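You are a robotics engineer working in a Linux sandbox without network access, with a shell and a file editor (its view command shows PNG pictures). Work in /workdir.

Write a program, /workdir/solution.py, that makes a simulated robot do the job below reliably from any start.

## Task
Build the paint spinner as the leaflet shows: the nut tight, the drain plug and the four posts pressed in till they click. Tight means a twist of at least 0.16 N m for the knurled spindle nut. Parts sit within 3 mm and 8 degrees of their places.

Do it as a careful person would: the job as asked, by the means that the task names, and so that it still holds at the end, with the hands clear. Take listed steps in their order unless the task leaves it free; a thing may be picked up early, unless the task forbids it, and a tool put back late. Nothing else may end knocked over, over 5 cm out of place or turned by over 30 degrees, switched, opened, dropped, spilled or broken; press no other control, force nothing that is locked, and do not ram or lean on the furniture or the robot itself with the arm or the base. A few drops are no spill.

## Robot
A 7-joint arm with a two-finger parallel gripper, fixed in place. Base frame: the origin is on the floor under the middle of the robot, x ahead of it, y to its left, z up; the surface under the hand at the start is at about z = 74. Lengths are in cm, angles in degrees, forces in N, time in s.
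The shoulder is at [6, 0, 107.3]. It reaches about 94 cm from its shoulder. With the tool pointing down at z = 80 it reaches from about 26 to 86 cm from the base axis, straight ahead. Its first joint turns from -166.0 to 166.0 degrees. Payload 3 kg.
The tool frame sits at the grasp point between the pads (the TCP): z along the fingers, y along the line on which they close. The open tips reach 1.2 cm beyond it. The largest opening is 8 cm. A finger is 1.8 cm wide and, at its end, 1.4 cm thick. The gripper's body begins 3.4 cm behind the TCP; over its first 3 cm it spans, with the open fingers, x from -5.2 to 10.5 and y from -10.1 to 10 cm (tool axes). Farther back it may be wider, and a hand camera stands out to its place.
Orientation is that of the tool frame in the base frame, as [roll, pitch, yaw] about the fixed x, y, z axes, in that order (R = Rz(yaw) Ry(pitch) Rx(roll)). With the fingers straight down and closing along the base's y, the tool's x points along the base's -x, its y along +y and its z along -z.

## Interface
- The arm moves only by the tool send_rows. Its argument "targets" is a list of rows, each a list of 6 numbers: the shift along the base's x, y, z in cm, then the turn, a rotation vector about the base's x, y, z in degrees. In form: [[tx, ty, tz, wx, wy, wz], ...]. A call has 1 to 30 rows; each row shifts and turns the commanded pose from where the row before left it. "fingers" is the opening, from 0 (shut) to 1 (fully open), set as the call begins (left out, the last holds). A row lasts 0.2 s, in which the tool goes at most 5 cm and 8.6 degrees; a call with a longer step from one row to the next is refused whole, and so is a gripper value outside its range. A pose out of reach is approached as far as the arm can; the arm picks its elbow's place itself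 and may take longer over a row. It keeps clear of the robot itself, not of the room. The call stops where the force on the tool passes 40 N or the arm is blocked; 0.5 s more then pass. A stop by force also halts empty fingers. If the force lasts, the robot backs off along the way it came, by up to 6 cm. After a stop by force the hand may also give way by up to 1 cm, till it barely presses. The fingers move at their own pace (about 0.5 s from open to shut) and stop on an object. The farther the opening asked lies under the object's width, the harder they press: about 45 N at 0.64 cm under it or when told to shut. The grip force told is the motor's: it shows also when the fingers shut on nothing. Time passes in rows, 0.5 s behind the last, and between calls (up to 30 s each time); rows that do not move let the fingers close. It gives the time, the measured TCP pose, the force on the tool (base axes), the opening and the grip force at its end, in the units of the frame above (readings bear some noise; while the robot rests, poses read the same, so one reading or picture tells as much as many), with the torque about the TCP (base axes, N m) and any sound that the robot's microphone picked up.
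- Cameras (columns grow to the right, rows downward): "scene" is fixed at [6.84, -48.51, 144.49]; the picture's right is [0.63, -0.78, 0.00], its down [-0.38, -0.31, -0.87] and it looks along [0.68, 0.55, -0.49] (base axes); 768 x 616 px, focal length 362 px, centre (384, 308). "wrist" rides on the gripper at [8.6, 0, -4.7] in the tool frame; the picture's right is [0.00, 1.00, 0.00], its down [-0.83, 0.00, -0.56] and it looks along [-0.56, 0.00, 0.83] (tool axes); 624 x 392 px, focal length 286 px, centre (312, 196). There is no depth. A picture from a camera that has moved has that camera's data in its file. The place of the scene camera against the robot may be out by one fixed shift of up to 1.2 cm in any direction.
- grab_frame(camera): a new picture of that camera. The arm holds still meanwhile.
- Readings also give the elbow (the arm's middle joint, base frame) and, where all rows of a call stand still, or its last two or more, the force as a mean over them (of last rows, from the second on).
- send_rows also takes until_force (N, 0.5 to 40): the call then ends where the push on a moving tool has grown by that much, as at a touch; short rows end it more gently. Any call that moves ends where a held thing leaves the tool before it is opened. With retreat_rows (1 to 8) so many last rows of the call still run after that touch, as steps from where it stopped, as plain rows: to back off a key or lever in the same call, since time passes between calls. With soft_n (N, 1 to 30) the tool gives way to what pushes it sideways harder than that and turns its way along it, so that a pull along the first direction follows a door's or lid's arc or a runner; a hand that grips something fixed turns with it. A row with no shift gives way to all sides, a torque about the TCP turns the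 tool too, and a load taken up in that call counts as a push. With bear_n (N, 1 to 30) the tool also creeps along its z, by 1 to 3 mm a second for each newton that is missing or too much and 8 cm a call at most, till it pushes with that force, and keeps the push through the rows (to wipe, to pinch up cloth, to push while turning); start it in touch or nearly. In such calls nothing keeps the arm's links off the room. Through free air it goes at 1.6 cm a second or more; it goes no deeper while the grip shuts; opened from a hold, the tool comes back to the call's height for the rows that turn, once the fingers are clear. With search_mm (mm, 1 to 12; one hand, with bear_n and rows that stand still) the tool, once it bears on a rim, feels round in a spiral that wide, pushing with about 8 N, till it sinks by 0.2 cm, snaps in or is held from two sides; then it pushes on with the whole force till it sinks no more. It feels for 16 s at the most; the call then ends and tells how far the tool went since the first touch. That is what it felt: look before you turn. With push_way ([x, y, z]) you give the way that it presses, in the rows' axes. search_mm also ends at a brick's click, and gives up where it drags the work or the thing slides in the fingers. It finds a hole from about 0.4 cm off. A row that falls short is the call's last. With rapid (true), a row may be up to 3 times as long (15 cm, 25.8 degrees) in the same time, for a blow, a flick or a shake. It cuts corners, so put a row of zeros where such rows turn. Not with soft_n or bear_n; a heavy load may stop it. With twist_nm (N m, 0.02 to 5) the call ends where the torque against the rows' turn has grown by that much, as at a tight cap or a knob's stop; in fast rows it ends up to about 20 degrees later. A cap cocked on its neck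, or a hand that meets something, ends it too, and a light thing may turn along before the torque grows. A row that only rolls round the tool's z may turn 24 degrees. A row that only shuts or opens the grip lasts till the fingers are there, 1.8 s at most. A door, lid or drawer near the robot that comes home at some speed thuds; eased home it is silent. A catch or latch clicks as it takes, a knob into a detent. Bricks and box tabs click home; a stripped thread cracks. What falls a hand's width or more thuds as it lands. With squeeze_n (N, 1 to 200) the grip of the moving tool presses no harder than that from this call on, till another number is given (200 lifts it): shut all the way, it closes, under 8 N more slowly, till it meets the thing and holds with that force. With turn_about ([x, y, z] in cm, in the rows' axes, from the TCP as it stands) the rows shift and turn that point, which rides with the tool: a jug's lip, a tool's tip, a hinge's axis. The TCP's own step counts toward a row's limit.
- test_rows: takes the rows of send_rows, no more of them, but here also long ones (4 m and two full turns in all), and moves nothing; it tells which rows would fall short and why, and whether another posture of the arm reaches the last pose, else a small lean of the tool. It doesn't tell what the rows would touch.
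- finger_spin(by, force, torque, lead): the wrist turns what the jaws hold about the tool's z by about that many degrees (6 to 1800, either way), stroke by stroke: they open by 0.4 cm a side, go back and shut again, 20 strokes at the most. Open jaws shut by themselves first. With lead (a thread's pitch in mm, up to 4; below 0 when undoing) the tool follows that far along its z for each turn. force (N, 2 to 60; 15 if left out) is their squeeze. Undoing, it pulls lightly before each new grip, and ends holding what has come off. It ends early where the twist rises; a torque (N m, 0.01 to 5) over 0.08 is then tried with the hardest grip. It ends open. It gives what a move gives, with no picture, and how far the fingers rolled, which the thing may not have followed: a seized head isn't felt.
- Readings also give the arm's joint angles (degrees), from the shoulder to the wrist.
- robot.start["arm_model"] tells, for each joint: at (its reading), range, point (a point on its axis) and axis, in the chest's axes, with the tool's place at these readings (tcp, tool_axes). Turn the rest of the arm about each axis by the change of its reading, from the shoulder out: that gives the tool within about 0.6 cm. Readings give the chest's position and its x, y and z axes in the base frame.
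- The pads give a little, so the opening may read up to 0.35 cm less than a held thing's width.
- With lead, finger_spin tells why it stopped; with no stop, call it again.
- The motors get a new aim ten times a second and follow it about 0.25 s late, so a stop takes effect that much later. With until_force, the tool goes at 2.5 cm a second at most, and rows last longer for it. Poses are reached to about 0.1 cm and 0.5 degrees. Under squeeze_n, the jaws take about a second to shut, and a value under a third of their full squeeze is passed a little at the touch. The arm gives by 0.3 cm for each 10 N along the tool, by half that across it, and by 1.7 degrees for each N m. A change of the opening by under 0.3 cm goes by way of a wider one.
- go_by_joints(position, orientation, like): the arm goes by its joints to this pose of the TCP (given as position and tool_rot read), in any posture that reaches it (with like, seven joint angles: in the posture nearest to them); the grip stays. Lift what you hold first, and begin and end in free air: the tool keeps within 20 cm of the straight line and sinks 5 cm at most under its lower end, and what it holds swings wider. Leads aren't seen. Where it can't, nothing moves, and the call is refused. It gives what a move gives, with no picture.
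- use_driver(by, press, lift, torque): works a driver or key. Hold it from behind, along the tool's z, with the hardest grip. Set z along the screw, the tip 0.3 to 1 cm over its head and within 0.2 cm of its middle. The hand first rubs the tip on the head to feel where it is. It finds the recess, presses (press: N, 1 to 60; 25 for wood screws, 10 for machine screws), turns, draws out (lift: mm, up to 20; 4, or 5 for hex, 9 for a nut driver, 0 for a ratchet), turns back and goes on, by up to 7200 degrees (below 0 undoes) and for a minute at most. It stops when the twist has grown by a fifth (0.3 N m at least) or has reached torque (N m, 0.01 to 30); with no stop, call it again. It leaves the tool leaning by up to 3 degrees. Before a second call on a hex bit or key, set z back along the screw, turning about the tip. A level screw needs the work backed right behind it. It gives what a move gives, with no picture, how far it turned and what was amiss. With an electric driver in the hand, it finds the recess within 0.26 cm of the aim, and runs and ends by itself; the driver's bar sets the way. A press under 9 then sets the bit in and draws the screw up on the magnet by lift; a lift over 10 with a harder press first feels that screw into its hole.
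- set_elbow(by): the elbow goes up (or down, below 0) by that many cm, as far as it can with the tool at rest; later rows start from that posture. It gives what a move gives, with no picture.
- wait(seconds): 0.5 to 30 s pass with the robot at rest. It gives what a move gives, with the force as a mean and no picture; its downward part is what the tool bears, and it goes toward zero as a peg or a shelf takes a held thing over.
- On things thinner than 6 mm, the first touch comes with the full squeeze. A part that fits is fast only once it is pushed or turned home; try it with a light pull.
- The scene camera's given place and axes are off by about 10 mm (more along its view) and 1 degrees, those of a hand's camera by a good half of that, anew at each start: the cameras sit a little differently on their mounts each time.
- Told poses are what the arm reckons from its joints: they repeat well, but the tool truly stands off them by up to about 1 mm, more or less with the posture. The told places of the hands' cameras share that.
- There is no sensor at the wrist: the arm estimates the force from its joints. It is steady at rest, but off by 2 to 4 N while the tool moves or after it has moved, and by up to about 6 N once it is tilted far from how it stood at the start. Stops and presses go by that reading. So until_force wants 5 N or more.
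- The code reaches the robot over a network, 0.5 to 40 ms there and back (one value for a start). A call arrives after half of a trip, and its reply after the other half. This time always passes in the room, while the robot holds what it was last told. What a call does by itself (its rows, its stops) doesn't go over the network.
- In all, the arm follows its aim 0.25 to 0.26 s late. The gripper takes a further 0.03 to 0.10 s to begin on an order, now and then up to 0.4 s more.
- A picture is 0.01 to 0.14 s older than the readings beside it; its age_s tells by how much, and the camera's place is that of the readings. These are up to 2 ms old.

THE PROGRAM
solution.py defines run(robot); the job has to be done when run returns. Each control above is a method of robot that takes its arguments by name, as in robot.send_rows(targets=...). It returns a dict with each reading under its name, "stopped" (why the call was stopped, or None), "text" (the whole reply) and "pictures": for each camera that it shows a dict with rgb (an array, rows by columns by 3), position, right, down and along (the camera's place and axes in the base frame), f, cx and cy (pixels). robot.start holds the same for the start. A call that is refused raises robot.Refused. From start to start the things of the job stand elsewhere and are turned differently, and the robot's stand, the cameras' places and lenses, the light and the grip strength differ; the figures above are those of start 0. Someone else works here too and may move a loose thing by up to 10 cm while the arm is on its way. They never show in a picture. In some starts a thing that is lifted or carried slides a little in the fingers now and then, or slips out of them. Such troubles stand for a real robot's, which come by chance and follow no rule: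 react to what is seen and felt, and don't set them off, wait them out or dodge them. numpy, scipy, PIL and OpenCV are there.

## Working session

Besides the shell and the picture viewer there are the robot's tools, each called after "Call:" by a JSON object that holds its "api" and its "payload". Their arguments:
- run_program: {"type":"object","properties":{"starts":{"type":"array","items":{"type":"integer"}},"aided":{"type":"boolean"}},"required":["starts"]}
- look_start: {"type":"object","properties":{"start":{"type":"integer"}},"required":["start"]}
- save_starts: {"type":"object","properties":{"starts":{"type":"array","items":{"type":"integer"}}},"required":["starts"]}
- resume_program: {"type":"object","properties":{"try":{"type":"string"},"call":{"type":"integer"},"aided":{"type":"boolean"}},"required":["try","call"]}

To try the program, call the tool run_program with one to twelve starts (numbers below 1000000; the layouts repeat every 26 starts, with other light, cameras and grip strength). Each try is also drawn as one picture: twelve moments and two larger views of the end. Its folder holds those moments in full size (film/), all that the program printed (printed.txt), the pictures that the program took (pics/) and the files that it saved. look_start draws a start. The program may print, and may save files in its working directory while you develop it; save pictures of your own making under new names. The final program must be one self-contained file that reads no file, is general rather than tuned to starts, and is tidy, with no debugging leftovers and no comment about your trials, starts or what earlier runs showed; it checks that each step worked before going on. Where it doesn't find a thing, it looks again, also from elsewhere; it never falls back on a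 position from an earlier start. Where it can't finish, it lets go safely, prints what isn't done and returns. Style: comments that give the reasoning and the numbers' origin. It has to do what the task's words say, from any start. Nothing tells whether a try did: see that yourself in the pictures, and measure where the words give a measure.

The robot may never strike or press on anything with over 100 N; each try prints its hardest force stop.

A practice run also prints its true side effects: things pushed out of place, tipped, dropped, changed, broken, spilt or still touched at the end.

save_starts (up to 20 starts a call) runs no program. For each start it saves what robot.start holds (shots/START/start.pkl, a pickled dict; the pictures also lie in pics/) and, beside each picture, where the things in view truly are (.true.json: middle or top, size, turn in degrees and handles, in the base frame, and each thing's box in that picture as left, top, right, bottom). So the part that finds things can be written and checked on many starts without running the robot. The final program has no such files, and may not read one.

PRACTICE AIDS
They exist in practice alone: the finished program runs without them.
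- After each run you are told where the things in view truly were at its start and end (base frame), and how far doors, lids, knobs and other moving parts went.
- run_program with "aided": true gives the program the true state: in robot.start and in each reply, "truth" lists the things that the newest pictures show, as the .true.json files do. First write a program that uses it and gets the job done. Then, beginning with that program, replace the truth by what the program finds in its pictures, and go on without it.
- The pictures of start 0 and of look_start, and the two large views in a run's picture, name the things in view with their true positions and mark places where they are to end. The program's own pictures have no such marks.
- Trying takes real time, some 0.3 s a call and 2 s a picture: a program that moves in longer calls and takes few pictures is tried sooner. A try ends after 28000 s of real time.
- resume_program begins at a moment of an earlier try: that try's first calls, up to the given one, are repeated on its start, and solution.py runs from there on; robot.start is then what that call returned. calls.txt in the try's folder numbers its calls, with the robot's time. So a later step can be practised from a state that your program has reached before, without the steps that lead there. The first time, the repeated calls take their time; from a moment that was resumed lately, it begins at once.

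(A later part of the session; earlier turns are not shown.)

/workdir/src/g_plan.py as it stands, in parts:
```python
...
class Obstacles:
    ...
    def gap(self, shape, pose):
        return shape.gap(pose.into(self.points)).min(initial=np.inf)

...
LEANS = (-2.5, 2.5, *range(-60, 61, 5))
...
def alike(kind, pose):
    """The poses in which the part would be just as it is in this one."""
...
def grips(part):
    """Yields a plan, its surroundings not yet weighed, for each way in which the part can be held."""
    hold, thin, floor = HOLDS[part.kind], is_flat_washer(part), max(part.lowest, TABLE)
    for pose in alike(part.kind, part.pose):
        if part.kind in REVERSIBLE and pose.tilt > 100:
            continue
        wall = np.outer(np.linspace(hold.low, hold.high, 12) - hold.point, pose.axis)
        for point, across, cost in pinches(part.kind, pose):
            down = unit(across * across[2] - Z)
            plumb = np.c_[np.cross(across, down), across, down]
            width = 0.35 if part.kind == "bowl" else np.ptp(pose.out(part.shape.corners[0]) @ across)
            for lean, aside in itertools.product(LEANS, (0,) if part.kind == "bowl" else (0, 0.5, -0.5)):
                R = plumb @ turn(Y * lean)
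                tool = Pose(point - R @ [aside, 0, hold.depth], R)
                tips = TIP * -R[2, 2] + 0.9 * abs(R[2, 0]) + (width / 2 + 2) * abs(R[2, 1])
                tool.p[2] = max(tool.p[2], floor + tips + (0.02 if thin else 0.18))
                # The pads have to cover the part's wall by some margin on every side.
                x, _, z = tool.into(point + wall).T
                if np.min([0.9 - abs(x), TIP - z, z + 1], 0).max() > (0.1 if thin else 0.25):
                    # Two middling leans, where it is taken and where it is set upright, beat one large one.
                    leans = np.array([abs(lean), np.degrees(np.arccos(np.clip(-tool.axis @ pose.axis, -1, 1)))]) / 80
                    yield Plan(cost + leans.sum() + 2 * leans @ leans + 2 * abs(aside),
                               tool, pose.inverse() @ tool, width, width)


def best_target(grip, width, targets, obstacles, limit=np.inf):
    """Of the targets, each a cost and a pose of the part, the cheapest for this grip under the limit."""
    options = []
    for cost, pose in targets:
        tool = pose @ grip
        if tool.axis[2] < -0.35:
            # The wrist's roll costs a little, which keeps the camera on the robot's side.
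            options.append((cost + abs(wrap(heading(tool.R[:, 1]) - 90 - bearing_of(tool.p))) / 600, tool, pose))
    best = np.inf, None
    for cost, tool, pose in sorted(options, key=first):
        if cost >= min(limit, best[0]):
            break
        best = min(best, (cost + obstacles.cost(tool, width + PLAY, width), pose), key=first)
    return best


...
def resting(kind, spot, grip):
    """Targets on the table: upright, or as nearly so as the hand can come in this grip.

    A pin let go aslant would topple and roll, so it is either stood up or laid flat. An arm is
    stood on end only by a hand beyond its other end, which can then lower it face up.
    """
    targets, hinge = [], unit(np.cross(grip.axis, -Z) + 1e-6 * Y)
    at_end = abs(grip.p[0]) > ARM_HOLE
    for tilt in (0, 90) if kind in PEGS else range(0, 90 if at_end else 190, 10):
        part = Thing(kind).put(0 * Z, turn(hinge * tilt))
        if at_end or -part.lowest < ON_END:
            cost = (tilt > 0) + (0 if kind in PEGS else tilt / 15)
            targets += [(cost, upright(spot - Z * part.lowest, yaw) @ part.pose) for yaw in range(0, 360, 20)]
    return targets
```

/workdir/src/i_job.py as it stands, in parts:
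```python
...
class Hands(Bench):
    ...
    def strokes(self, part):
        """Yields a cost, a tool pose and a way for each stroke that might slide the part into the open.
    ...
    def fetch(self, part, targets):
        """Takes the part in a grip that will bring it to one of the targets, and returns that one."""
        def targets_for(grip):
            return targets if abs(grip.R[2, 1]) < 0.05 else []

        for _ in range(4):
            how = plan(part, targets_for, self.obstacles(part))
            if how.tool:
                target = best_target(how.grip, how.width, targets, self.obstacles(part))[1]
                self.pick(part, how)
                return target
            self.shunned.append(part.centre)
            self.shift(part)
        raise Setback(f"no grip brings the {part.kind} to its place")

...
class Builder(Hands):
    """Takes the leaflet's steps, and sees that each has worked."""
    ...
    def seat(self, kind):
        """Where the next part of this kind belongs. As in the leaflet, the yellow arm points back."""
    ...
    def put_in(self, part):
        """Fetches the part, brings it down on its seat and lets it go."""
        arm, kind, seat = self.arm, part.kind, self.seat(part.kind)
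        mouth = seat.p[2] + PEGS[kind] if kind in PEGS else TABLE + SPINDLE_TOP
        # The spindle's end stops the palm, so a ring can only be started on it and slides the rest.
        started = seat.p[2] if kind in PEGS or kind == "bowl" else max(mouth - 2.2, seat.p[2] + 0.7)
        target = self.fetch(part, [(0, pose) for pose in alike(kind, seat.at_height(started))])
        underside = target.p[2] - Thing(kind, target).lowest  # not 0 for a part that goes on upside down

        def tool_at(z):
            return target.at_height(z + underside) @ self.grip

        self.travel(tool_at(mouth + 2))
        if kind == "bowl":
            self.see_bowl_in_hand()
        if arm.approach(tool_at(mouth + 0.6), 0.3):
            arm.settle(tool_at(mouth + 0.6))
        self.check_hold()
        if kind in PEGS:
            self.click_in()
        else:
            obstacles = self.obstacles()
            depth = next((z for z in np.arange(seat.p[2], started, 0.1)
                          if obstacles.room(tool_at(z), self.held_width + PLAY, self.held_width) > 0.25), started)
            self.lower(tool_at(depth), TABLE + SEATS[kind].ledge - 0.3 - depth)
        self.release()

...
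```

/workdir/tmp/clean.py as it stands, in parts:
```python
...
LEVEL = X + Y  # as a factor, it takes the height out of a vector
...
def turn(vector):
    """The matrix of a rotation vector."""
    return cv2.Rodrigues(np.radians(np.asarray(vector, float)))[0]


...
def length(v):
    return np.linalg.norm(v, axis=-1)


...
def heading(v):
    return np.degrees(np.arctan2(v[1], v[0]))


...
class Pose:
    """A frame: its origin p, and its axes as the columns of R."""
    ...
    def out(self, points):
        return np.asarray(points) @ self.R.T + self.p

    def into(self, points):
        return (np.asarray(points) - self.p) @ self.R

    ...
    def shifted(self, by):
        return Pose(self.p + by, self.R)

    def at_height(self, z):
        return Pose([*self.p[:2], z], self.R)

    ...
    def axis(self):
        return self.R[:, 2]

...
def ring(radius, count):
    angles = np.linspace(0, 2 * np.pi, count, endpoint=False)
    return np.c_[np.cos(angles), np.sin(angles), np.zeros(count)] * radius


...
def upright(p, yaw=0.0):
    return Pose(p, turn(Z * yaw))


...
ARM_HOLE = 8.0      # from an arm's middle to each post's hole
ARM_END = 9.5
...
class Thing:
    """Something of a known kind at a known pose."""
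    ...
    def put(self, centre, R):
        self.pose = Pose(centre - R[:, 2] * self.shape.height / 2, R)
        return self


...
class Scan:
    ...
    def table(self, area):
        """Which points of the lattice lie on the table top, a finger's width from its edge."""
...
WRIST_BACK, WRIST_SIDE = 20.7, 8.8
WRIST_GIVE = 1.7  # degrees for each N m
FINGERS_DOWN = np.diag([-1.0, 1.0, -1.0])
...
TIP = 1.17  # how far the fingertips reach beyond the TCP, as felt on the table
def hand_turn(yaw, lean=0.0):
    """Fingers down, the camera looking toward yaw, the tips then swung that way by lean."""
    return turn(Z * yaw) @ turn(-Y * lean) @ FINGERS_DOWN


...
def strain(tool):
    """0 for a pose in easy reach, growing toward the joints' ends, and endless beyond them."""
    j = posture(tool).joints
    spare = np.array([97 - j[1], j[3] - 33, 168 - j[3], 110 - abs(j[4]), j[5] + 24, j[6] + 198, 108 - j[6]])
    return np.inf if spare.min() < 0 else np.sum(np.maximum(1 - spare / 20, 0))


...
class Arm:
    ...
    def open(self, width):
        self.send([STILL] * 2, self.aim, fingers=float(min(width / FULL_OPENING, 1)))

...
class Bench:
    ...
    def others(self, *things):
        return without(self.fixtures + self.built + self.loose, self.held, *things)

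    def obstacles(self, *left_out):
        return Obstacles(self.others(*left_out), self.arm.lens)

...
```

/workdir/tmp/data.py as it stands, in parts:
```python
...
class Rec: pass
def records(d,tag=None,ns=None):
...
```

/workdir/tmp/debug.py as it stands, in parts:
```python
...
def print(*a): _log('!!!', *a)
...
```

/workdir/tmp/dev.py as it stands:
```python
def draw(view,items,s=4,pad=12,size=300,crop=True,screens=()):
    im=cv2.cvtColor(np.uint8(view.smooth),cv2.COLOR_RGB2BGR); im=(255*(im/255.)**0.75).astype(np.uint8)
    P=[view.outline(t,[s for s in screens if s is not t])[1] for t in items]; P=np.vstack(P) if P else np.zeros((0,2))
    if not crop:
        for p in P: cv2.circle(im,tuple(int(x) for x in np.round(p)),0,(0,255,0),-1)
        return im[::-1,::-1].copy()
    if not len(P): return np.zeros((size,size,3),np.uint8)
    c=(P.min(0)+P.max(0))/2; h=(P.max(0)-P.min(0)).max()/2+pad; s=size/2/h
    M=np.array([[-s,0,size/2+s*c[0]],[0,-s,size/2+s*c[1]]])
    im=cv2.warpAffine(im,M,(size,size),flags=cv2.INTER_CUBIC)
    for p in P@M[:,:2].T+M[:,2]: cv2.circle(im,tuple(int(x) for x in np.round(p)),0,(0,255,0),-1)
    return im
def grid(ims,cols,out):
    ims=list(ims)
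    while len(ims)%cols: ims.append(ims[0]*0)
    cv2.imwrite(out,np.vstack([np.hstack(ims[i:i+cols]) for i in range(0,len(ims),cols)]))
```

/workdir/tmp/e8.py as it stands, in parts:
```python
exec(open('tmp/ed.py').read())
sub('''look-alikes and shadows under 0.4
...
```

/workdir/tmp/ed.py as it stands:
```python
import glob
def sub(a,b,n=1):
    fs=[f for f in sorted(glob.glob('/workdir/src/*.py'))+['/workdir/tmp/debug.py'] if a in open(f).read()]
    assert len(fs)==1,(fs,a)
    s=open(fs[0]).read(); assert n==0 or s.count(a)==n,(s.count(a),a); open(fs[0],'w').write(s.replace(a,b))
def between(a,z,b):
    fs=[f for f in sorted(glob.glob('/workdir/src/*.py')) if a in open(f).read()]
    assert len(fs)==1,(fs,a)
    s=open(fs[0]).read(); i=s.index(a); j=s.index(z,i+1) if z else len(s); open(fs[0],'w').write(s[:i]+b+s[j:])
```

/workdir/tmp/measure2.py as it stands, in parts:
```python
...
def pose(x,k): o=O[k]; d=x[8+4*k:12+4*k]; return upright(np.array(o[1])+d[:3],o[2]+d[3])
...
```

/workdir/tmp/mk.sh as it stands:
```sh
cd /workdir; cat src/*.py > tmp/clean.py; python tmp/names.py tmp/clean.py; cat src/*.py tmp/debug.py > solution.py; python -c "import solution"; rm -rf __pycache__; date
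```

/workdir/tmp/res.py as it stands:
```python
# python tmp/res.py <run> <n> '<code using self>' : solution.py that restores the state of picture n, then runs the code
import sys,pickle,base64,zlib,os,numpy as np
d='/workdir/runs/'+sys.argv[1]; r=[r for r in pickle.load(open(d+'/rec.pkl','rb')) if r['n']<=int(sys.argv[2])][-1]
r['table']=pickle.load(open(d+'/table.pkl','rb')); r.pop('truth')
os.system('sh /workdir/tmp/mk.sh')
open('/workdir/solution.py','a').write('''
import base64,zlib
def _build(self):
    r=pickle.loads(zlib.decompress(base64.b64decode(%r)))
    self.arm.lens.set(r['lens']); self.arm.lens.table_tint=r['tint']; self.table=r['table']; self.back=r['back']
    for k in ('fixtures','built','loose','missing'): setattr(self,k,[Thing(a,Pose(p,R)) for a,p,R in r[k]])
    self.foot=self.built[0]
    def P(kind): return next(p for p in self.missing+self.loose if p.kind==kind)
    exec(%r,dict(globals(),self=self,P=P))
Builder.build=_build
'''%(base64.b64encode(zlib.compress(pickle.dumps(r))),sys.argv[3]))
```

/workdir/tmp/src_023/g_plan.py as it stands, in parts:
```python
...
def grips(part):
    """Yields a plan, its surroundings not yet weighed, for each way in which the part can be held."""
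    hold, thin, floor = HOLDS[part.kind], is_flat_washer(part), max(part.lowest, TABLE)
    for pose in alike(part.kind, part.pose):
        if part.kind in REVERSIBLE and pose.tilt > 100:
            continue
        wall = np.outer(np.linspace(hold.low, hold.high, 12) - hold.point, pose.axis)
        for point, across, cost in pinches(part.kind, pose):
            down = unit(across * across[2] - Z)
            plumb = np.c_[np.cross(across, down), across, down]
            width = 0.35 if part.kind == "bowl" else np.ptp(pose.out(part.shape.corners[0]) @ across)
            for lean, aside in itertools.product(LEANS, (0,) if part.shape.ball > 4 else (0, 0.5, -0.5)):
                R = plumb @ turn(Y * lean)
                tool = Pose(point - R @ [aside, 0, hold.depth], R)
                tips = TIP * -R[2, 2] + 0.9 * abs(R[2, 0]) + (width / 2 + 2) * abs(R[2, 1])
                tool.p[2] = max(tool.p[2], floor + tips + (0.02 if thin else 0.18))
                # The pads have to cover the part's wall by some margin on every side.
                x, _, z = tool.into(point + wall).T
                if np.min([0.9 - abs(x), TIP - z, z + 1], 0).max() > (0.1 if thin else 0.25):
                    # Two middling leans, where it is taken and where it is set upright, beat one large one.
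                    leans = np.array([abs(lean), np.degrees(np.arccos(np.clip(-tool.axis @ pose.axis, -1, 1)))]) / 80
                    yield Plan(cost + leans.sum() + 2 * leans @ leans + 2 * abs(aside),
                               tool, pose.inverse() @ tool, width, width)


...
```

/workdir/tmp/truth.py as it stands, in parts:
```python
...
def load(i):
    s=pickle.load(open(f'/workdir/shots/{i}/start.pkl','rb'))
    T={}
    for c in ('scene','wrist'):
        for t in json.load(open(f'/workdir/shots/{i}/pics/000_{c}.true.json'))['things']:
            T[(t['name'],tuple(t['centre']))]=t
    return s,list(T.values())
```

Call:
{"api": "resume_program", "payload": {"try": "023_start40", "call": 110, "aided": true}}

```text
start 40: the program ran to its end; ended at 223 s after 46 calls; force stops 0; side effects: none; picture: runs/027_start40/film.png
truly, at the start (base frame, cm): splash bowl middle [60.3, 48.0, 76.5], turned -4.0 degrees; spacer sleeve middle [48.1, -2.0, 74.7], turned 157.0 degrees; ball bearing middle [37.4, -2.4, 74.5], turned 56.0 degrees; paint shield middle [59.9, -33.6, 74.6], turned 92.0 degrees; spinner hub middle [89.1, -14.6, 75.6], turned -56.0 degrees; wide washer middle [58.5, -14.0, 74.1], turned -60.0 degrees; red spinner arm middle [56.4, 6.1, 74.4], turned 5.0 degrees; yellow spinner arm middle [72.7, -13.1, 75.6], turned 8.0 degrees; drain plug middle [49.8, -6.3, 75.3], turned -3.0 degrees; red canvas post middle [56.9, -3.2, 76.0], turned 25.0 degrees; red canvas post middle [68.7, 31.9, 76.0], turned -68.0 degrees; yellow canvas post middle [83.4, 19.5, 75.6], turned 81.0 degrees; yellow canvas post middle [82.0, -6.0, 75.6], turned 117.0 degrees; knurled spindle nut middle [63.7, -25.5, 74.7], turned -82.0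 degrees
truly, at the end (base frame, cm): splash bowl middle [60.3, 48.0, 76.5], turned -4.0 degrees; spacer sleeve middle [48.1, -2.0, 74.7], turned 157.0 degrees; ball bearing middle [37.4, -2.4, 74.5], turned 56.0 degrees; paint shield middle [59.9, -33.6, 74.6], turned 92.0 degrees; wide washer middle [58.5, -14.0, 74.1], turned -60.0 degrees; red spinner arm middle [48.6, -23.4, 74.4], turned -20.0 degrees; yellow spinner arm middle [72.7, -13.1, 75.6], turned 8.0 degrees; drain plug middle [49.8, -6.3, 75.3], turned -3.0 degrees; red canvas post middle [56.9, -3.2, 76.0], turned 25.0 degrees; red canvas post middle [68.7, 31.9, 76.0], turned -68.0 degrees; yellow canvas post middle [83.4, 19.5, 75.6], turned 81.0 degrees; knurled spindle nut middle [63.7, -25.5, 74.7], turned -82.0 degrees
```

```bash
cd /workdir && d=$(ls -d runs/* | tail -1); echo $d; cut -c1-200 $d/out.txt; grep -B4 -A2 "squeeze_n': 5" $d/io.txt | cut -c1-260
```

```text
runs/027_start40
   7 inspected red arm true [58.0, 8.7, 74.4] err [-0.01  0.02 -0.01] tilt 178/180 yaw -0
   7 shift red arm
   7   pick red arm cost 23.3 lean 35/145 play 1.8 at [56.23  9.5  75.76]
  10     confirm support 0.85 red arm true [58.0, 8.7, 74.4] err [-0.01 -0.01 -0.01] tilt 178/180 yaw 0
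  16   set_down
  33     inspected red arm true [47.6, -23.5, 74.4] err [-0.09  0.09  0.  ] tilt 180/180 yaw -0
  33 shift red arm
  33   pick red arm cost 18.1 lean 45/135 play 1.8 at [ 55.25 -26.26  75.65]
  38     confirm support 0.87 red arm true [47.6, -23.5, 74.4] err [-0.07  0.06  0.  ] tilt 180/180 yaw -0
  44   set_down
  46     ~ send_rows [54.6, -26.47, 85.0] F [-0.5, -2.0, 1.5] w 0.0   stopped in row 3: the held thing left the tool; the commanded pose is now the measured one
  46     LOSE check_hold red arm true [47.6, -23.5, 74.4] err [-0.62 -0.15  8.71] tilt 173/180 yaw 1
  46 !!! CRASH Traceback (most recent call last):
  File "solution.py", line 1999, in run
    try: _run(_Spy(robot))
         ~~~~^^^^^^^^^^^^^
  File "solution.py", line 1908, in run
    builder.build()
    ~~~~~~~~~~~~~^^
  File "solution.py", line 2012, in _build
    exec('p=P("red arm"); self.inspect(p); self.shift(p); p.pose.tilt>90 and self.shift(p)',dict(globals(),self=self,P=P))
    ~~~~^^^^^^^^^^^^^^^^^^^^^^^^^^^^^^^^^^^^^^^^^^^^^^^^^^^^^^^^^^^^^^^^^^^^^^^^^^^^^^^^^^^^^^^^^^^^^^^^^^^^^^^^^^^^^^^^^^
  File "<string>", line 1, in <module>
  File "solution.py", line 1950, in g
    try: r=f(self,*a,**k)
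           ~^^^^^^^^^^^^^
  File "solution.py", line 1553, in shift
    self.set_down()
    ~~~~~~~~~~~~~^^
  File "solution.py", line 1950, in g
    try: r=f(self,*a,**k)
           ~^^^^^^^^^^^^^
  File "solution.py", line 1478, in set_down
    self.travel(tool.shifted(Z * 6))
    ~~~~~~~~~~~^^^^^^^^^^^^^^^^^^^^^
  File "solution.py", line 1281, in travel
    self.check_move(arm.follow(way[k:k + 10], 1.3 * step, **({} if self.held else {"fingers": 1.0})))
    ~~~~~~~~~~~~~~~^^^^^^^^^^^^^^^^^^^^^^^^^^^^^^^^^^^^^^^^^^^^^^^^^^^^^^^^^^^^^^^^^^^^^^^^^^^^^^^^^^
  File "solution.py", line 1250, in check_move
    self.check_hold()
    ~~~~~~~~~~~~~~~^^
  File "solution.py", line 1247, in check_hold
    raise Setback(f"the {part.kind} slipped out of the fingers")
<run_path>.Setback: the red arm slipped out of the fingers

  46 END clock 223.4 cpu 8 pictures 8
```

```bash
cd /workdir && python - <<'E'
import pickle,glob
s=pickle.load(open(glob.glob('shots/*/start.pkl')[0],'rb')); m=s['arm_model']
print([j['range'] for j in (m['joints'] if 'joints' in m else m)])
E
cat > tmp/e1.py <<'E'
exec(open('tmp/ed.py').read())
sub('''(0,) if part.kind == "bowl" else (0, 0.5, -0.5)''','''(0,) if part.shape.ball > 4 else (0, 0.5, -0.5)''')
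sub('''                # The pads have to cover the part's wall by some margin on every side.
''','')
sub('''.max() > (0.1 if thin else 0.25):''','''.max() > margin:''')
sub('''            for lean, aside in itertools.product(LEANS''','''            # The pads have to cover the part's wall, and by more where its weight has leverage.
            margin = 0.1 if thin else 0.25 + 0.016 * length((point - part.centre) * LEVEL)
            for lean, aside in itertools.product(LEANS''')
sub('''        if tool.axis[2] < -0.35:''','''        if tool.axis[2] < 0.1:''')
sub('''            return targets if abs(grip.R[2, 1]) < 0.05 else []
''','''            # Only a part held squarely, by a hand that leans under 70 degrees, is placed exactly enough.
            return [(0, pose) for pose in targets if abs(grip.R[2, 1]) < 0.05 and pose.R[2] @ grip.axis < -0.35]
''')
sub('''best_target(how.grip, how.width, targets, self.obstacles(part))[1]''','''best_target(how.grip, how.width, targets_for(how.grip), self.obstacles(part))[1]''')
sub('''self.fetch(part, [(0, pose) for pose in alike(kind, seat.at_height(started))])''','''self.fetch(part, alike(kind, seat.at_height(started)))''')
sub('''    spare = np.array([97 - j[1], j[3] - 33, 168 - j[3], 110 - abs(j[4]), j[5] + 24, j[6] + 198, 108 - j[6]])
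''','''    spare = np.r_[j - JOINT_RANGES[0], JOINT_RANGES[1] - j]
''')
sub('''WRIST_GIVE = 1.7''','''JOINT_RANGES = np.array([(-160, -97, -160, 33, -110, -24, -198), (160, 97, 160, 168, 110, 160, 108)])
WRIST_GIVE = 1.7''')
E
python tmp/e1.py; python tmp/res.py 023_start40 113 'p=P("red arm"); self.inspect(p); self.shift(p); p.pose.tilt>90 and self.shift(p)'
```

```text
undefined: [] unused: []
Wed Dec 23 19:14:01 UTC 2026Traceback (most recent call last):
  File "<stdin>", line 3, in <module>
TypeError: string indices must be integers, not 'str'
```

```bash
cd /workdir && python - <<'E'
import pickle,glob
s=pickle.load(open(glob.glob('shots/*/start.pkl')[0],'rb')); print(str(s['arm_model'])[:1300])
E
grep -n "JOINT_RANGES" src/*.py
```

```text
{'at': [17.3, -22.05, -42.73, 144.05, -18.47, 54.11, -12.31], 'range': [[-164.0, 164.0], [-99.0, 99.0], [-164.0, 164.0], [6.0, 174.0], [-164.0, 164.0], [-33.0, 179.0], [-209.0, 119.0]], 'point': [[6.0, 0.0, 0.0], [6.0, 0.0, 0.0], [-5.33, -3.53, 29.29], [1.7, -7.2, 31.56], [36.0, -17.29, 15.3], [36.0, -17.29, 15.3], [44.57, -19.15, 4.58]], 'axis': [[0.0, 0.0, 1.0], [-0.2973, 0.9548, 0.0], [-0.3584, -0.1116, 0.9269], [0.3821, 0.8883, 0.2547], [0.7902, -0.1712, -0.5884], [0.2106, 0.9776, -0.0015], [-0.003, -0.0009, -1.0]], 'slides': [False, False, False, False, False, False, False], 'tcp': [44.54, -19.16, -5.42], 'tool_axes': [[-1.0, -0.0025, 0.003], [-0.0025, 1.0, -0.0009], [-0.003, -0.0009, -1.0]]}
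src/f_motion.py:7:JOINT_RANGES = np.array([(-160, -97, -160, 33, -110, -24, -198), (160, 97, 160, 168, 110, 160, 108)])
src/f_motion.py:70:    spare = np.r_[j - JOINT_RANGES[0], JOINT_RANGES[1] - j]
```

```bash
cd /workdir && cat > tmp/e1.py <<'E'
exec(open('tmp/ed.py').read())
sub('''JOINT_RANGES = np.array([(-160, -97, -160, 33, -110, -24, -198), (160, 97, 160, 168, 110, 160, 108)])''',
'''# Its joints' ranges, less a margin, and less the stretched elbow and twisted wrist where rows go astray.
JOINT_RANGES = np.array([(-160, -97, -160, 33, -110, -24, -198), (160, 97, 160, 168, 110, 170, 108)])''')
E
python tmp/e1.py; python tmp/res.py 023_start40 113 'p=P("red arm"); self.inspect(p); self.shift(p); p.pose.tilt>90 and self.shift(p)'
```

```text
undefined: [] unused: []
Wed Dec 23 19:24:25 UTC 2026
```

Call:
{"api": "resume_program", "payload": {"try": "023_start40", "call": 110, "aided": true}}

```text
start 40: the program ran to its end; ended at 208 s after 37 calls; force stops 0; side effects: none; picture: runs/028_start40/film.png
truly, at the start (base frame, cm): splash bowl middle [60.3, 48.0, 76.5], turned -4.0 degrees; spacer sleeve middle [48.1, -2.0, 74.7], turned 157.0 degrees; ball bearing middle [37.4, -2.4, 74.5], turned 56.0 degrees; paint shield middle [59.9, -33.6, 74.6], turned 92.0 degrees; spinner hub middle [89.1, -14.6, 75.6], turned -56.0 degrees; wide washer middle [58.5, -14.0, 74.1], turned -60.0 degrees; red spinner arm middle [56.4, 6.1, 74.4], turned 5.0 degrees; yellow spinner arm middle [72.7, -13.1, 75.6], turned 8.0 degrees; drain plug middle [49.8, -6.3, 75.3], turned -3.0 degrees; red canvas post middle [56.9, -3.2, 76.0], turned 25.0 degrees; red canvas post middle [68.7, 31.9, 76.0], turned -68.0 degrees; yellow canvas post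 middle [83.4, 19.5, 75.6], turned 81.0 degrees; yellow canvas post middle [82.0, -6.0, 75.6], turned 117.0 degrees; knurled spindle nut middle [63.7, -25.5, 74.7], turned -82.0 degrees
truly, at the end (base frame, cm): splash bowl middle [60.3, 48.0, 76.5], turned -4.0 degrees; spacer sleeve middle [48.1, -2.0, 74.7], turned 157.0 degrees; ball bearing middle [37.4, -2.4, 74.5], turned 56.0 degrees; paint shield middle [59.9, -33.6, 74.6], turned 92.0 degrees; spinner hub middle [89.1, -14.6, 75.6], turned -56.0 degrees; wide washer middle [58.5, -14.0, 74.1], turned -60.0 degrees; red spinner arm middle [54.1, -23.3, 75.1], turned -180.0 degrees; yellow spinner arm middle [72.7, -13.1, 75.6], turned 8.0 degrees; drain plug middle [49.8, -6.3, 75.3], turned -3.0 degrees; red canvas post middle [56.9, -3.2, 76.0], turned 25.0 degrees; red canvas post middle [68.7, 31.9, 76.0], turned -68.0 degrees; yellow canvas post middle [83.4, 19.5, 75.6], turned 81.0 degrees; yellow canvas post middle [82.0, -6.0, 75.6], turned 117.0 degrees; knurled spindle nut middle [63.7, -25.5, 74.7], turned -82.0 degrees
```

```bash
cd /workdir && d=$(ls -d runs/* | tail -1); echo $d; grep -v -E '^  +(File|~|try|self|raise|exec|build)' $d/out.txt | cut -c1-200; grep -B8 -A2 "squeeze_n': 5" $d/io.txt | cut -c1-260
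```

```text
runs/028_start40
   7 inspected red arm true [58.0, 8.7, 74.4] err [-0.01  0.02 -0.01] tilt 178/180 yaw -0
   7 shift red arm
   7   pick red arm cost 20.7 lean 5/175 play 1.8 at [50.66 12.12 75.52]
  10     confirm support 0.91 red arm true [58.0, 8.7, 74.4] err [-0.01  0.02 -0.01] tilt 178/180 yaw -0
  16   set_down
  24     lay_flat
  35     inspected red arm true [54.1, -23.3, 75.1] err [-0.12  0.02  0.01] tilt 5/5 yaw 0
  37 !!! Not done: bowl not in place, plug not in place, sleeve not in place, bearing not in place, shield not in place, hub not in place, red arm not in place, yellow arm not in place, washer not in 
  37 END clock 208.1 cpu 3 pictures 7
17 send_r {'targets': ([0.0, 0.0, 4.98, 0.0, 0.0, 0.0], 5)} -> 171.9 [50.69, 12.13, 82.58] [178.3, 5.1, 154.5] F [-1.8, 0.4, -1.2] T [-0.22, -0.14, 0.02] w 2.76 25.4 j [21, 14, -5, 147, -3, 14, 44]  
18 send_r {'targets': ([3.01, -14.47, 9.0, -15.55, 40.09, 7.25], 10)} -> 174.4 [53.72, -2.4, 91.68] [-151.7, -26.3, 158.3] F [2.0, 2.3, -1.9] T [-0.41, 0.07, 0.15] w 2.76 25.0 j [15, 21, -13, 114, -12, 80, 23]  
19 go_by_ {} -> 175.5 [53.64, -2.28, 91.48] [-152.1, -26.5, 158.6] F [1.0, 1.4, -0.8] T [-0.3, -0.05, 0.28] w 2.76 25.5 j [4, 20, 0, 115, -15, 81, 25]  
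20 send_r {'targets': ([-1.7, -15.14, 6.0, 12.32, 46.51, -4.55], 10)} -> 178.2 [51.95, -17.47, 97.44] [-133.8, -73.4, 140.2] F [2.6, 4.0, -0.3] T [-0.28, -0.34, 0.7] w 2.76 25.9 j [-6, 46, -6, 77, -22, 132, -11]  
21 send_r {'targets': ([-2.04, -5.9, 0.0, 10.7, 17.15, -7.04], 4)} -> 179.5 [49.95, -23.39, 97.57] [0.3, -85.2, -0.4] F [5.3, 3.9, 0.6] T [-0.36, -0.49, 0.82] w 2.76 25.3 j [-12, 58, -7, 65, -30, 147, -31]  
22 send_r {'targets': ([0.0, 0.0, -0.32, 0.0, -0.0, 0.0], 1)} -> 180.2 [49.96, -23.37, 97.2] [0.0, -85.2, 0.0] F [2.9, 3.4, 0.0] T [-0.18, -0.45, 0.68] w 2.76 25.0 j [-12, 58, -7, 65, -30, 146, -31]  
23 send_r {'targets': ([0.0, 0.0, -5.0, 0.0, 0.0, 0.0], 13), 'until_force': 6} -> 183.3 [49.99, -23.36, 92.25] [-0.2, -85.2, 0.1] F [3.3, 2.9, 0.3] T [-0.22, -0.31, 0.8] w 2.76 25.1 j [-12, 64, -7, 62, -28, 144, -29]  
24 send_r {'targets': ([0.0, 0.0, -1.05, 0.0, 0.0, 0.0], 14), 'until_force': 6} -> 186.7 [49.96, -23.39, 91.32] [0.0, -85.2, 0.0] F [4.3, 2.8, 0.1] T [-0.36, -0.53, 0.75] w 2.76 25.8 j [-12, 65, -7, 61, -28, 144, -28]  
25 send_r {'targets': ([13.66, 0.0, -14.96, -0.0, -95.08, 0.0], 28), 'fingers': 0.0, 'squeeze_n': 5} -> 192.8 [63.72, -23.33, 76.61] [-179.8, 0.1, -179.9] F [-0.8, 0.4, 5.3] T [-0.36, -0.11, 0.08] w 2.78 6.6 j [-27, 40, 5, 109, -7, 31, -18]  
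26 send_r {'targets': ([0.0, 0.0, 0.0, 0.0, 0.0, 0.0], 2), 'fingers': 0.45749999999999996} -> 194.2 [63.71, -23.3, 76.62] [-179.8, 0.1, 180.0] F [0.2, -0.7, -0.5] T [-0.1, 0.03, 0.14] w 3.68 0.0 j [-27, 40, 5, 109, -7, 31, -18]  
27 send_r {'targets': ([0.0, 0.0, 3.0, 0.0, 0.0, 0.0], 4)} -> 195.5 [63.55, -23.4, 79.35] [179.9, -0.2, -180.0] F [-1.3, 0.4, -0.1] T [-0.24, -0.13, 0.0] w 3.68 0.0 j [-28, 37, 6, 110, -6, 34, -18]  
```

```bash
cd /workdir && cat > tmp/e1.py <<'E'
exec(open('tmp/ed.py').read())
sub('''    at_end = abs(grip.p[0]) > ARM_HOLE
''','''    at_end = abs(grip.p[0]) > ARM_HOLE
    pivot = -X * ARM_END * np.sign(grip.p[0]) * at_end
''')
sub('''        part = Thing(kind).put(0 * Z, turn(hinge * tilt))
''','''        R = turn(hinge * tilt)
        part = Thing(kind).put((pivot - R @ pivot) * LEVEL, R)
''')
E
python tmp/e1.py; python tmp/res.py 023_start39 250 'self.missing.append(Thing("shield",Pose([58,50,80]))); self.insist(self.mount,P("shield"))'
```

```text
undefined: [] unused: []
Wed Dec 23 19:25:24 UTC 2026
```

Call:
{"api": "resume_program", "payload": {"try": "023_start39", "call": 253, "aided": true}}

```text
start 39: the program ran to its end; ended at 782 s after 192 calls; force stops 0; side effects: none; picture: runs/029_start39/film.png
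truly, at the start (base frame, cm): splash bowl middle [17.6, 77.4, 76.5], turned 109.0 degrees; spacer sleeve middle [67.5, 48.0, 74.7], turned 57.0 degrees; ball bearing middle [60.9, 20.9, 74.5], turned -22.0 degrees; paint shield middle [78.6, 18.1, 74.6], turned 167.0 degrees; spinner hub middle [31.5, 38.5, 75.6], turned -92.0 degrees; wide washer middle [78.0, 32.6, 74.1], turned -63.0 degrees; red spinner arm middle [60.9, 48.3, 75.8], turned 49.0 degrees; yellow spinner arm middle [72.2, 44.3, 74.4], turned 38.0 degrees; drain plug middle [71.0, 51.8, 75.3], turned 44.0 degrees; red canvas post middle [64.9, 26.5, 76.0], turned 162.0 degrees; red canvas post middle [52.5, 53.4, 76.0], turned 55.0 degrees; yellow canvas post middle [55.5, 27.1, 75.6], turned 38.0 degrees; yellow canvas post middle [72.1, 36.0, 75.6], turned -177.0 degrees; knurled spindle nut middle [54.1, 32.5, 74.7], turned -79.0 degrees
truly, at the end (base frame, cm): splash bowl middle [43.1, 61.6, 78.5], turned -26.0 degrees; spacer sleeve middle [43.0, 61.6, 80.9], turned 80.0 degrees; ball bearing middle [43.0, 61.6, 82.2], turned 38.0 degrees; paint shield middle [56.0, 58.8, 74.6], turned -75.0 degrees; spinner hub middle [31.5, 38.5, 75.6], turned -92.0 degrees; wide washer middle [78.0, 32.6, 74.1], turned -63.0 degrees; red spinner arm middle [9.0, 66.6, 74.4], turned 80.0 degrees; yellow spinner arm middle [72.2, 44.3, 74.4], turned 38.0 degrees; drain plug middle [39.0, 53.2, 77.3], turned -97.0 degrees; red canvas post middle [64.9, 26.5, 76.0], turned 162.0 degrees; red canvas post middle [18.6, 52.1, 76.0], turned 35.0 degrees; yellow canvas post middle [55.5, 27.1, 75.6], turned 38.0 degrees; yellow canvas post middle [72.1, 36.0, 75.6], turned -177.0 degrees; knurled spindle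 nut middle [54.1, 32.5, 74.7], turned -79.0 degrees; cast spinner foot middle [43.0, 61.6, 81.4], turned -45.0 degrees
```

```bash
cd /workdir && cat > tmp/last.sh <<'E'
d=$(ls -d /workdir/runs/* | tail -1); echo $d; grep -v -E '^  +(~+\^|~~~|try|raise|exec|build)' $d/out.txt | sed 's/; the commanded.*//; s/the force on the tool changed by as much as was asked/FORCE/; s/  */ /g' | cut -c1-170
E
sh tmp/last.sh; python tmp/res.py 023_start30 310 'self.insist(self.mount,P("yellow arm"))'
```

```text
/workdir/runs/029_start39
 0 mount shield 0
 0 seek shield
 17 inspected shield true [57.5, 59.2, 74.6] err [-0.04 0.03 0.18] tilt 179/180
 17 shift shield
 17 shift red arm
 17 pick red arm cost 2.1 lean 5/5 play 1.8 at [62.29 49.94 76.83]
 20 confirm support 0.86 red arm true [60.9, 48.3, 75.8] err [ 0.02 0.12 -0. ] tilt 0/0 yaw 0
 26 set_down
 44 inspected red arm true [9.0, 66.6, 74.4] err [-0.04 0.02 0.02] tilt 0/0 yaw 0
 44 shift shield
 44 nudge shield
 51 LOSE nudge shield true [57.5, 59.2, 74.6] err [-0.04 0.03 0.18] tilt 179/180
 51 seek shield
 66 inspected shield true [57.5, 59.2, 74.6] err [-3.87 -4.69 0.15] tilt 180/180
 66 shift shield
 66 nudge shield
 66 !!! Setback: the fingers can't get at the shield.
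 66 mount shield 1
 79 inspected shield true [57.5, 59.2, 74.6] err [-3.85 -4.68 0.09] tilt 179/180
 79 shift shield
 79 nudge shield
 79 !!! Setback: the fingers can't get at the shield.
 79 mount shield 2
 93 inspected shield true [57.5, 59.2, 74.6] err [-3.86 -4.69 0.13] tilt 179/180
 93 shift shield
 93 nudge shield
 93 !!! Setback: the fingers can't get at the shield.
 93 mount shield 3
 106 inspected shield true [57.5, 59.2, 74.6] err [-3.88 -4.66 0.09] tilt 179/180
 106 shift shield
 106 nudge shield
 106 !!! Setback: the fingers can't get at the shield.
 106 mount shield 4
 120 inspected shield true [57.5, 59.2, 74.6] err [-3.85 -4.67 0.11] tilt 179/180
 120 shift shield
 120 nudge shield
 120 !!! Setback: the fingers can't get at the shield.
 120 mount shield 5
 133 inspected shield true [57.5, 59.2, 74.6] err [-3.9 -4.74 0.32] tilt 179/180
 133 shift shield
 133 nudge shield
 142 LOSE nudge shield true [57.5, 59.2, 74.6] err [-3.9 -4.74 0.32] tilt 179/180
 142 seek shield
 158 inspected shield true [56.0, 58.8, 74.6] err [-0.02 0.04 0.15] tilt 180/180
 158 shift shield
 158 nudge shield
 158 !!! Setback: the fingers can't get at the shield.
 158 mount shield 6
 173 inspected shield true [56.0, 58.8, 74.6] err [-0.01 0.06 0.13] tilt 179/180
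 173 shift shield
 173 nudge shield
 173 !!! Setback: the fingers can't get at the shield.
 173 mount shield 7
 189 inspected shield true [56.0, 58.8, 74.6] err [-0.04 0.05 0.14] tilt 179/180
 189 shift shield
 189 nudge shield
 189 !!! Setback: the fingers can't get at the shield.
 192 !!! Not done: shield not in place, hub not in place, red arm not in place, yellow arm not in place, washer not in place, nut not in place, red post not in place, red
 192 END clock 782.1 cpu 120 pictures 57
undefined: [] unused: []
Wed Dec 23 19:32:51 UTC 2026
```

Call:
{"api": "resume_program", "payload": {"try": "023_start30", "call": 310, "aided": true}}

```text
start 30: the program ran to its end; ended at 515 s after 8 calls; force stops 0; side effects: none; picture: runs/030_start30/film.png
truly, at the start (base frame, cm): splash bowl middle [69.2, 46.0, 76.5], turned -10.0 degrees; spacer sleeve middle [49.0, 13.2, 74.7], turned -162.0 degrees; ball bearing middle [78.2, -25.7, 74.5], turned -106.0 degrees; paint shield middle [91.7, -12.5, 74.6], turned -85.0 degrees; spinner hub middle [52.4, -6.5, 75.6], turned 40.0 degrees; wide washer middle [60.7, -28.4, 74.1], turned -119.0 degrees; red spinner arm middle [70.5, -4.5, 75.8], turned 6.0 degrees; yellow spinner arm middle [71.0, -13.8, 75.2], turned 0.0 degrees; drain plug middle [80.1, -20.8, 75.3], turned -67.0 degrees; red canvas post middle [42.3, -12.2, 76.0], turned 173.0 degrees; red canvas post middle [82.5, 20.2, 76.0], turned -73.0 degrees; yellow canvas post middle [65.7, 5.0, 75.6], turned -6.0 degrees; yellow canvas post middle [85.4, 7.8, 75.6], turned -177.0 degrees; knurled spindle nut middle [60.4, 4.4, 74.7], turned -99.0 degrees; cast spinner foot middle [69.0, 18.0, 81.4], turned -90.0 degrees
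truly, at the end (base frame, cm): splash bowl middle [68.9, 18.0, 78.5], turned -91.0 degrees; spacer sleeve middle [69.0, 18.0, 80.9], turned -137.0 degrees; paint shield middle [69.0, 18.0, 83.3], turned 105.0 degrees; spinner hub middle [69.0, 18.0, 85.6], turned 1.0 degrees; wide washer middle [60.7, -28.4, 74.1], turned -119.0 degrees; red spinner arm middle [69.0, 18.0, 86.0], turned 91.0 degrees; yellow spinner arm middle [71.0, -13.8, 75.2], turned 0.0 degrees; drain plug middle [59.5, 18.1, 77.3], turned -106.0 degrees; red canvas post middle [42.3, -12.2, 76.0], turned 173.0 degrees; red canvas post middle [49.8, 36.6, 76.0], turned 137.0 degrees; yellow canvas post middle [65.7, 5.0, 75.6], turned -6.0 degrees; yellow canvas post middle [85.4, 7.8, 75.6], turned -177.0 degrees; knurled spindle nut middle [60.4, 4.4, 74.7], turned -99.0 degrees; cast spinner foot middle [69.0, 18.0, 81.4], turned -90.0 degrees
```

```bash
cd /workdir && sh tmp/last.sh; python tmp/res.py 023_start33 352 'self.insist(self.mount,P("washer"))'
```

```text
/workdir/runs/030_start30
 0 mount yellow arm 0
 8 inspected yellow arm true [71.0, -13.8, 75.2] err [ 0.07 -0. -0.04] tilt 37/38 yaw 0
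 8 !!! CRASH Traceback (most recent call last):
 File "solution.py", line 2005, in run
 File "solution.py", line 1914, in run
 File "solution.py", line 2018, in _build
 File "<string>", line 1, in <module>
 File "solution.py", line 1879, in insist
 step(*arguments, again)
 File "solution.py", line 1956, in g
 File "solution.py", line 1781, in mount
 self.put_in(part)
 File "solution.py", line 1709, in put_in
 arm, kind, seat = self.arm, part.kind, self.seat(part.kind)
 File "solution.py", line 1681, in seat
 yaw = self.fitted("red arm")[0].pose.yaw + 90
IndexError: list index out of range

 8 END clock 514.7 cpu 3 pictures 3
undefined: [] unused: []
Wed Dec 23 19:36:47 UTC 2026
```

Call:
{"api": "resume_program", "payload": {"try": "023_start33", "call": 352, "aided": true}}

```text
start 33: the program ran to its end; ended at 670 s after 75 calls; force stops 0; side effects: none; picture: runs/031_start33/film.png
truly, at the start (base frame, cm): splash bowl middle [62.0, 58.0, 76.5], turned 50.0 degrees; spacer sleeve middle [48.9, -5.6, 74.7], turned -33.0 degrees; ball bearing middle [50.3, 7.4, 74.5], turned 142.0 degrees; paint shield middle [57.1, -25.2, 74.6], turned 161.0 degrees; spinner hub middle [61.6, 15.9, 75.6], turned 113.0 degrees; wide washer middle [69.6, -13.7, 75.0], turned -69.0 degrees; red spinner arm middle [70.1, 5.3, 75.8], turned 1.0 degrees; yellow spinner arm middle [69.5, -0.8, 75.8], turned 0.0 degrees; drain plug middle [52.0, 21.8, 75.3], turned -11.0 degrees; red canvas post middle [76.9, -12.5, 76.0], turned 14.0 degrees; red canvas post middle [91.4, -6.2, 76.0], turned 150.0 degrees; yellow canvas post middle [47.2, 27.2, 75.6], turned -52.0 degrees; yellow canvas post middle [82.0, 15.9, 75.6], turned -122.0 degrees; knurled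 spindle nut middle [68.2, -7.7, 74.7], turned 151.0 degrees
truly, at the end (base frame, cm): splash bowl middle [69.0, 27.9, 78.5], turned -91.0 degrees; spacer sleeve middle [69.0, 28.0, 80.9], turned -150.0 degrees; paint shield middle [69.0, 28.0, 83.3], turned -179.0 degrees; spinner hub middle [69.0, 28.0, 85.6], turned -89.0 degrees; wide washer middle [69.0, 28.0, 87.3], turned 123.0 degrees; red spinner arm middle [69.0, 28.0, 86.0], turned -90.0 degrees; yellow spinner arm middle [69.0, 28.0, 86.8], turned 0.0 degrees; drain plug middle [59.6, 28.1, 77.3], turned 169.0 degrees; red canvas post middle [76.9, -12.5, 76.0], turned 14.0 degrees; red canvas post middle [91.4, -6.2, 76.0], turned 150.0 degrees; yellow canvas post middle [47.2, 27.2, 75.6], turned -52.0 degrees; yellow canvas post middle [82.0, 15.9, 75.6], turned -122.0 degrees; knurled spindle nut middle [68.2, -7.7, 74.7], turned 151.0 degrees; cast spinner foot middle [69.0, 28.0, 81.4], turned -90.0 degrees
```

```bash
cd /workdir && sh tmp/last.sh
```

```text
/workdir/runs/031_start33
 0 mount washer 0
 7 inspected washer true [69.6, -13.7, 75.0] err [ 0.04 -0.11 -0. ] tilt 42/46
 7 shift washer
 7 nudge washer
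 7 pick washer cost 5.6 lean 10/34 play 1.8 at [ 69.92 -13.25 75.49]
 10 confirm support 0.58 washer true [69.6, -13.7, 75.0] err [ 0.01 -0.12 -0. ] tilt 42/46
 16 LOSE pick washer true [69.6, -13.7, 75.0] err [ 0.04 -0.11 -0. ] tilt 42/46
 16 !!! Setback: the fingers missed the washer.
 16 mount washer 1
 24 seek washer
 40 inspected washer true [70.0, -10.1, 74.1] err [-0.01 -0.04 0. ] tilt 0/0
 40 pick washer cost 0.0 lean 0/0 play 1.8 at [ 69.99 -10.14 75.19]
 46 confirm support 0.96 washer true [70.0, -10.1, 74.1] err [ 0. -0.08 0. ] tilt 0/0
 50 ~ send_rows [69.97, -10.17, 75.26] F [-0.6, -0.1, 2.1] w 4.59 stopped in row 8: FORCE
 65 grip: held washer true [69.0, 28.0, 89.6] err [ 0.02 -0.01 0.03] tilt 0/0
 73 sits support 0.90 washer true [69.0, 28.0, 87.3] err [ 0.04 -0.03 -0.03] tilt 0/0
 73 sits washer true [69.0, 28.0, 87.3] err [ 0.03 -0.04 0. ] tilt 0/0 | foot [69.03 27.96]
 75 !!! Not done: nut not in place, red post not in place, red post not in place, yellow post not in place, yellow post not in place, nut not tight.
 75 END clock 669.7 cpu 10 pictures 16
```

```bash
cd /workdir && cat > tmp/e1.py <<'E'
exec(open('tmp/ed.py').read())
between('''    def strokes(self, part):''','''        _, tool, way = best''','''    def strokes(self, part):
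        """Yields a cost, a tool pose and a way for each stroke that would slide the part somewhere.

        The shut fingers push it from behind, or draw it along under their tips, pressed 0.25 cm (8 N).
        """
        skin, ways = part.pose.out(part.shape.skin), np.vstack([ring(6, 36), ring(13, 36)])
        low, top = np.percentile(skin[:, 2], (0, 100))
        clearances = np.minimum(self.clearance(part, skin + 0.8 * ways[:, None]), 2.5).mean(1)
        for way, clearance in zip(ways, clearances):
            swept, frame = skin + np.linspace(0, way, 14)[:, None], upright(part.centre * LEVEL, heading(way))
            if any(other.shape.gap(other.pose.into(swept)).min() < -0.3 for other in self.others(part)):
                continue
            back, front = np.percentile(frame.into(skin)[:, 0], (0, 100))
            touches = [(0.4 * abs(y), (back - 2.2, y, low + 0.3)) for y in (0, 0.9, -0.9) if top - low > 0.6]
            touches += [(0.5, (x, 0, top - 0.25)) for x in (0, 0.6 * front) if part.is_level]
            for (cost, tip), yaw, lean in itertools.product(touches, range(0, 360, 90), range(-45, 16, 15)):
                tool = frame @ Pose(tip, hand_turn(yaw, lean)) @ Pose([-0.9 * np.sign(lean), 0, -TIP])
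                yield cost + abs(lean) / 60 + length(way) / 10 - 3 * clearance, tool, way

    def nudge(self, part):
        """Slides the part off what it leans on, or out of a corner. Tells whether there was room to."""
        obstacles, best = self.obstacles(part), (np.inf, None, None)
        for cost, tool, way in sorted(self.strokes(part), key=first):
            effort = 0
            for shift in np.linspace(0, way, 9):
                if cost + effort < best[0]:
                    effort = max(effort, obstacles.cost(tool.shifted(shift), 0, 0))
            best = min(best, (cost + effort, tool, way), key=first)
''')
E
python tmp/e1.py; cat >> tmp/data.py <<'E'
def job(r):
    j=Builder.__new__(Builder); j.fixtures,j.built,j.loose,j.missing=r.fixtures,r.built,r.loose,r.missing; j.held=None; j.shunned=[]; j.foot=r.built[0]; j.back=r.back
    j.arm=Rec(); j.arm.lens=r.lens; j.arm.aim=r.tool; j.table=pickle.load(open(r.dir+'/table.pkl','rb')); return j
E
cat > tmp/t5.py <<'E'
exec(open('tmp/data.py').read())
for d,n,k in (('031_start33',10,'washer'),('029_start39',44,'shield'),('029_start39',79,'shield'),('029_start39',189,'shield')):
    r=[r for r in records(d,ns=range(n-6,n+1))][-1]; j=job(r); part=[t for t in r.loose if t.kind==k][0]
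    t0=time.time(); obstacles, best = j.obstacles(part), (np.inf, None, None); S=sorted(j.strokes(part), key=first)
    for cost, tool, way in S:
        effort = 0
        for shift in np.linspace(0, way, 9):
            if cost + effort < best[0]: effort = max(effort, obstacles.cost(tool.shifted(shift), 0, 0))
        best = min(best, (cost + effort, tool, way), key=first)
    print(k,part.centre,len(S),S[0][0],S[0][2],'best',best[0],best[1] and (best[1].p,best[1].axis),best[2],time.time()-t0)
E
OMP_NUM_THREADS=1 python tmp/t5.py
```

```text
washer [ 69.64 -13.81  75.  ] 1740 -6.8880468742003504 [3.86 4.6  0.  ] best -5.98383454956449 (array([ 66.77, -11.21,  75.65]), array([ 0.09,  0.24, -0.97])) [ 5.64 -2.05  0.  ] 0.6995668411254883
shield [78.7  18.2  74.65] 6800 -6.9 [6. 0. 0.] best -6.9 (array([73.8 , 18.2 , 75.47]), array([ 0.,  0., -1.])) [6. 0. 0.] 1.008617639541626
shield [78.7  18.2  74.65] 6800 -6.9 [6. 0. 0.] best -6.9 (array([73.8 , 18.2 , 75.47]), array([ 0.,  0., -1.])) [6. 0. 0.] 0.8677654266357422
shield [78.7  18.2  74.65] 6800 -6.9 [6. 0. 0.] best -6.9 (array([73.8 , 18.2 , 75.47]), array([ 0.,  0., -1.])) [6. 0. 0.] 0.8127903938293457
```

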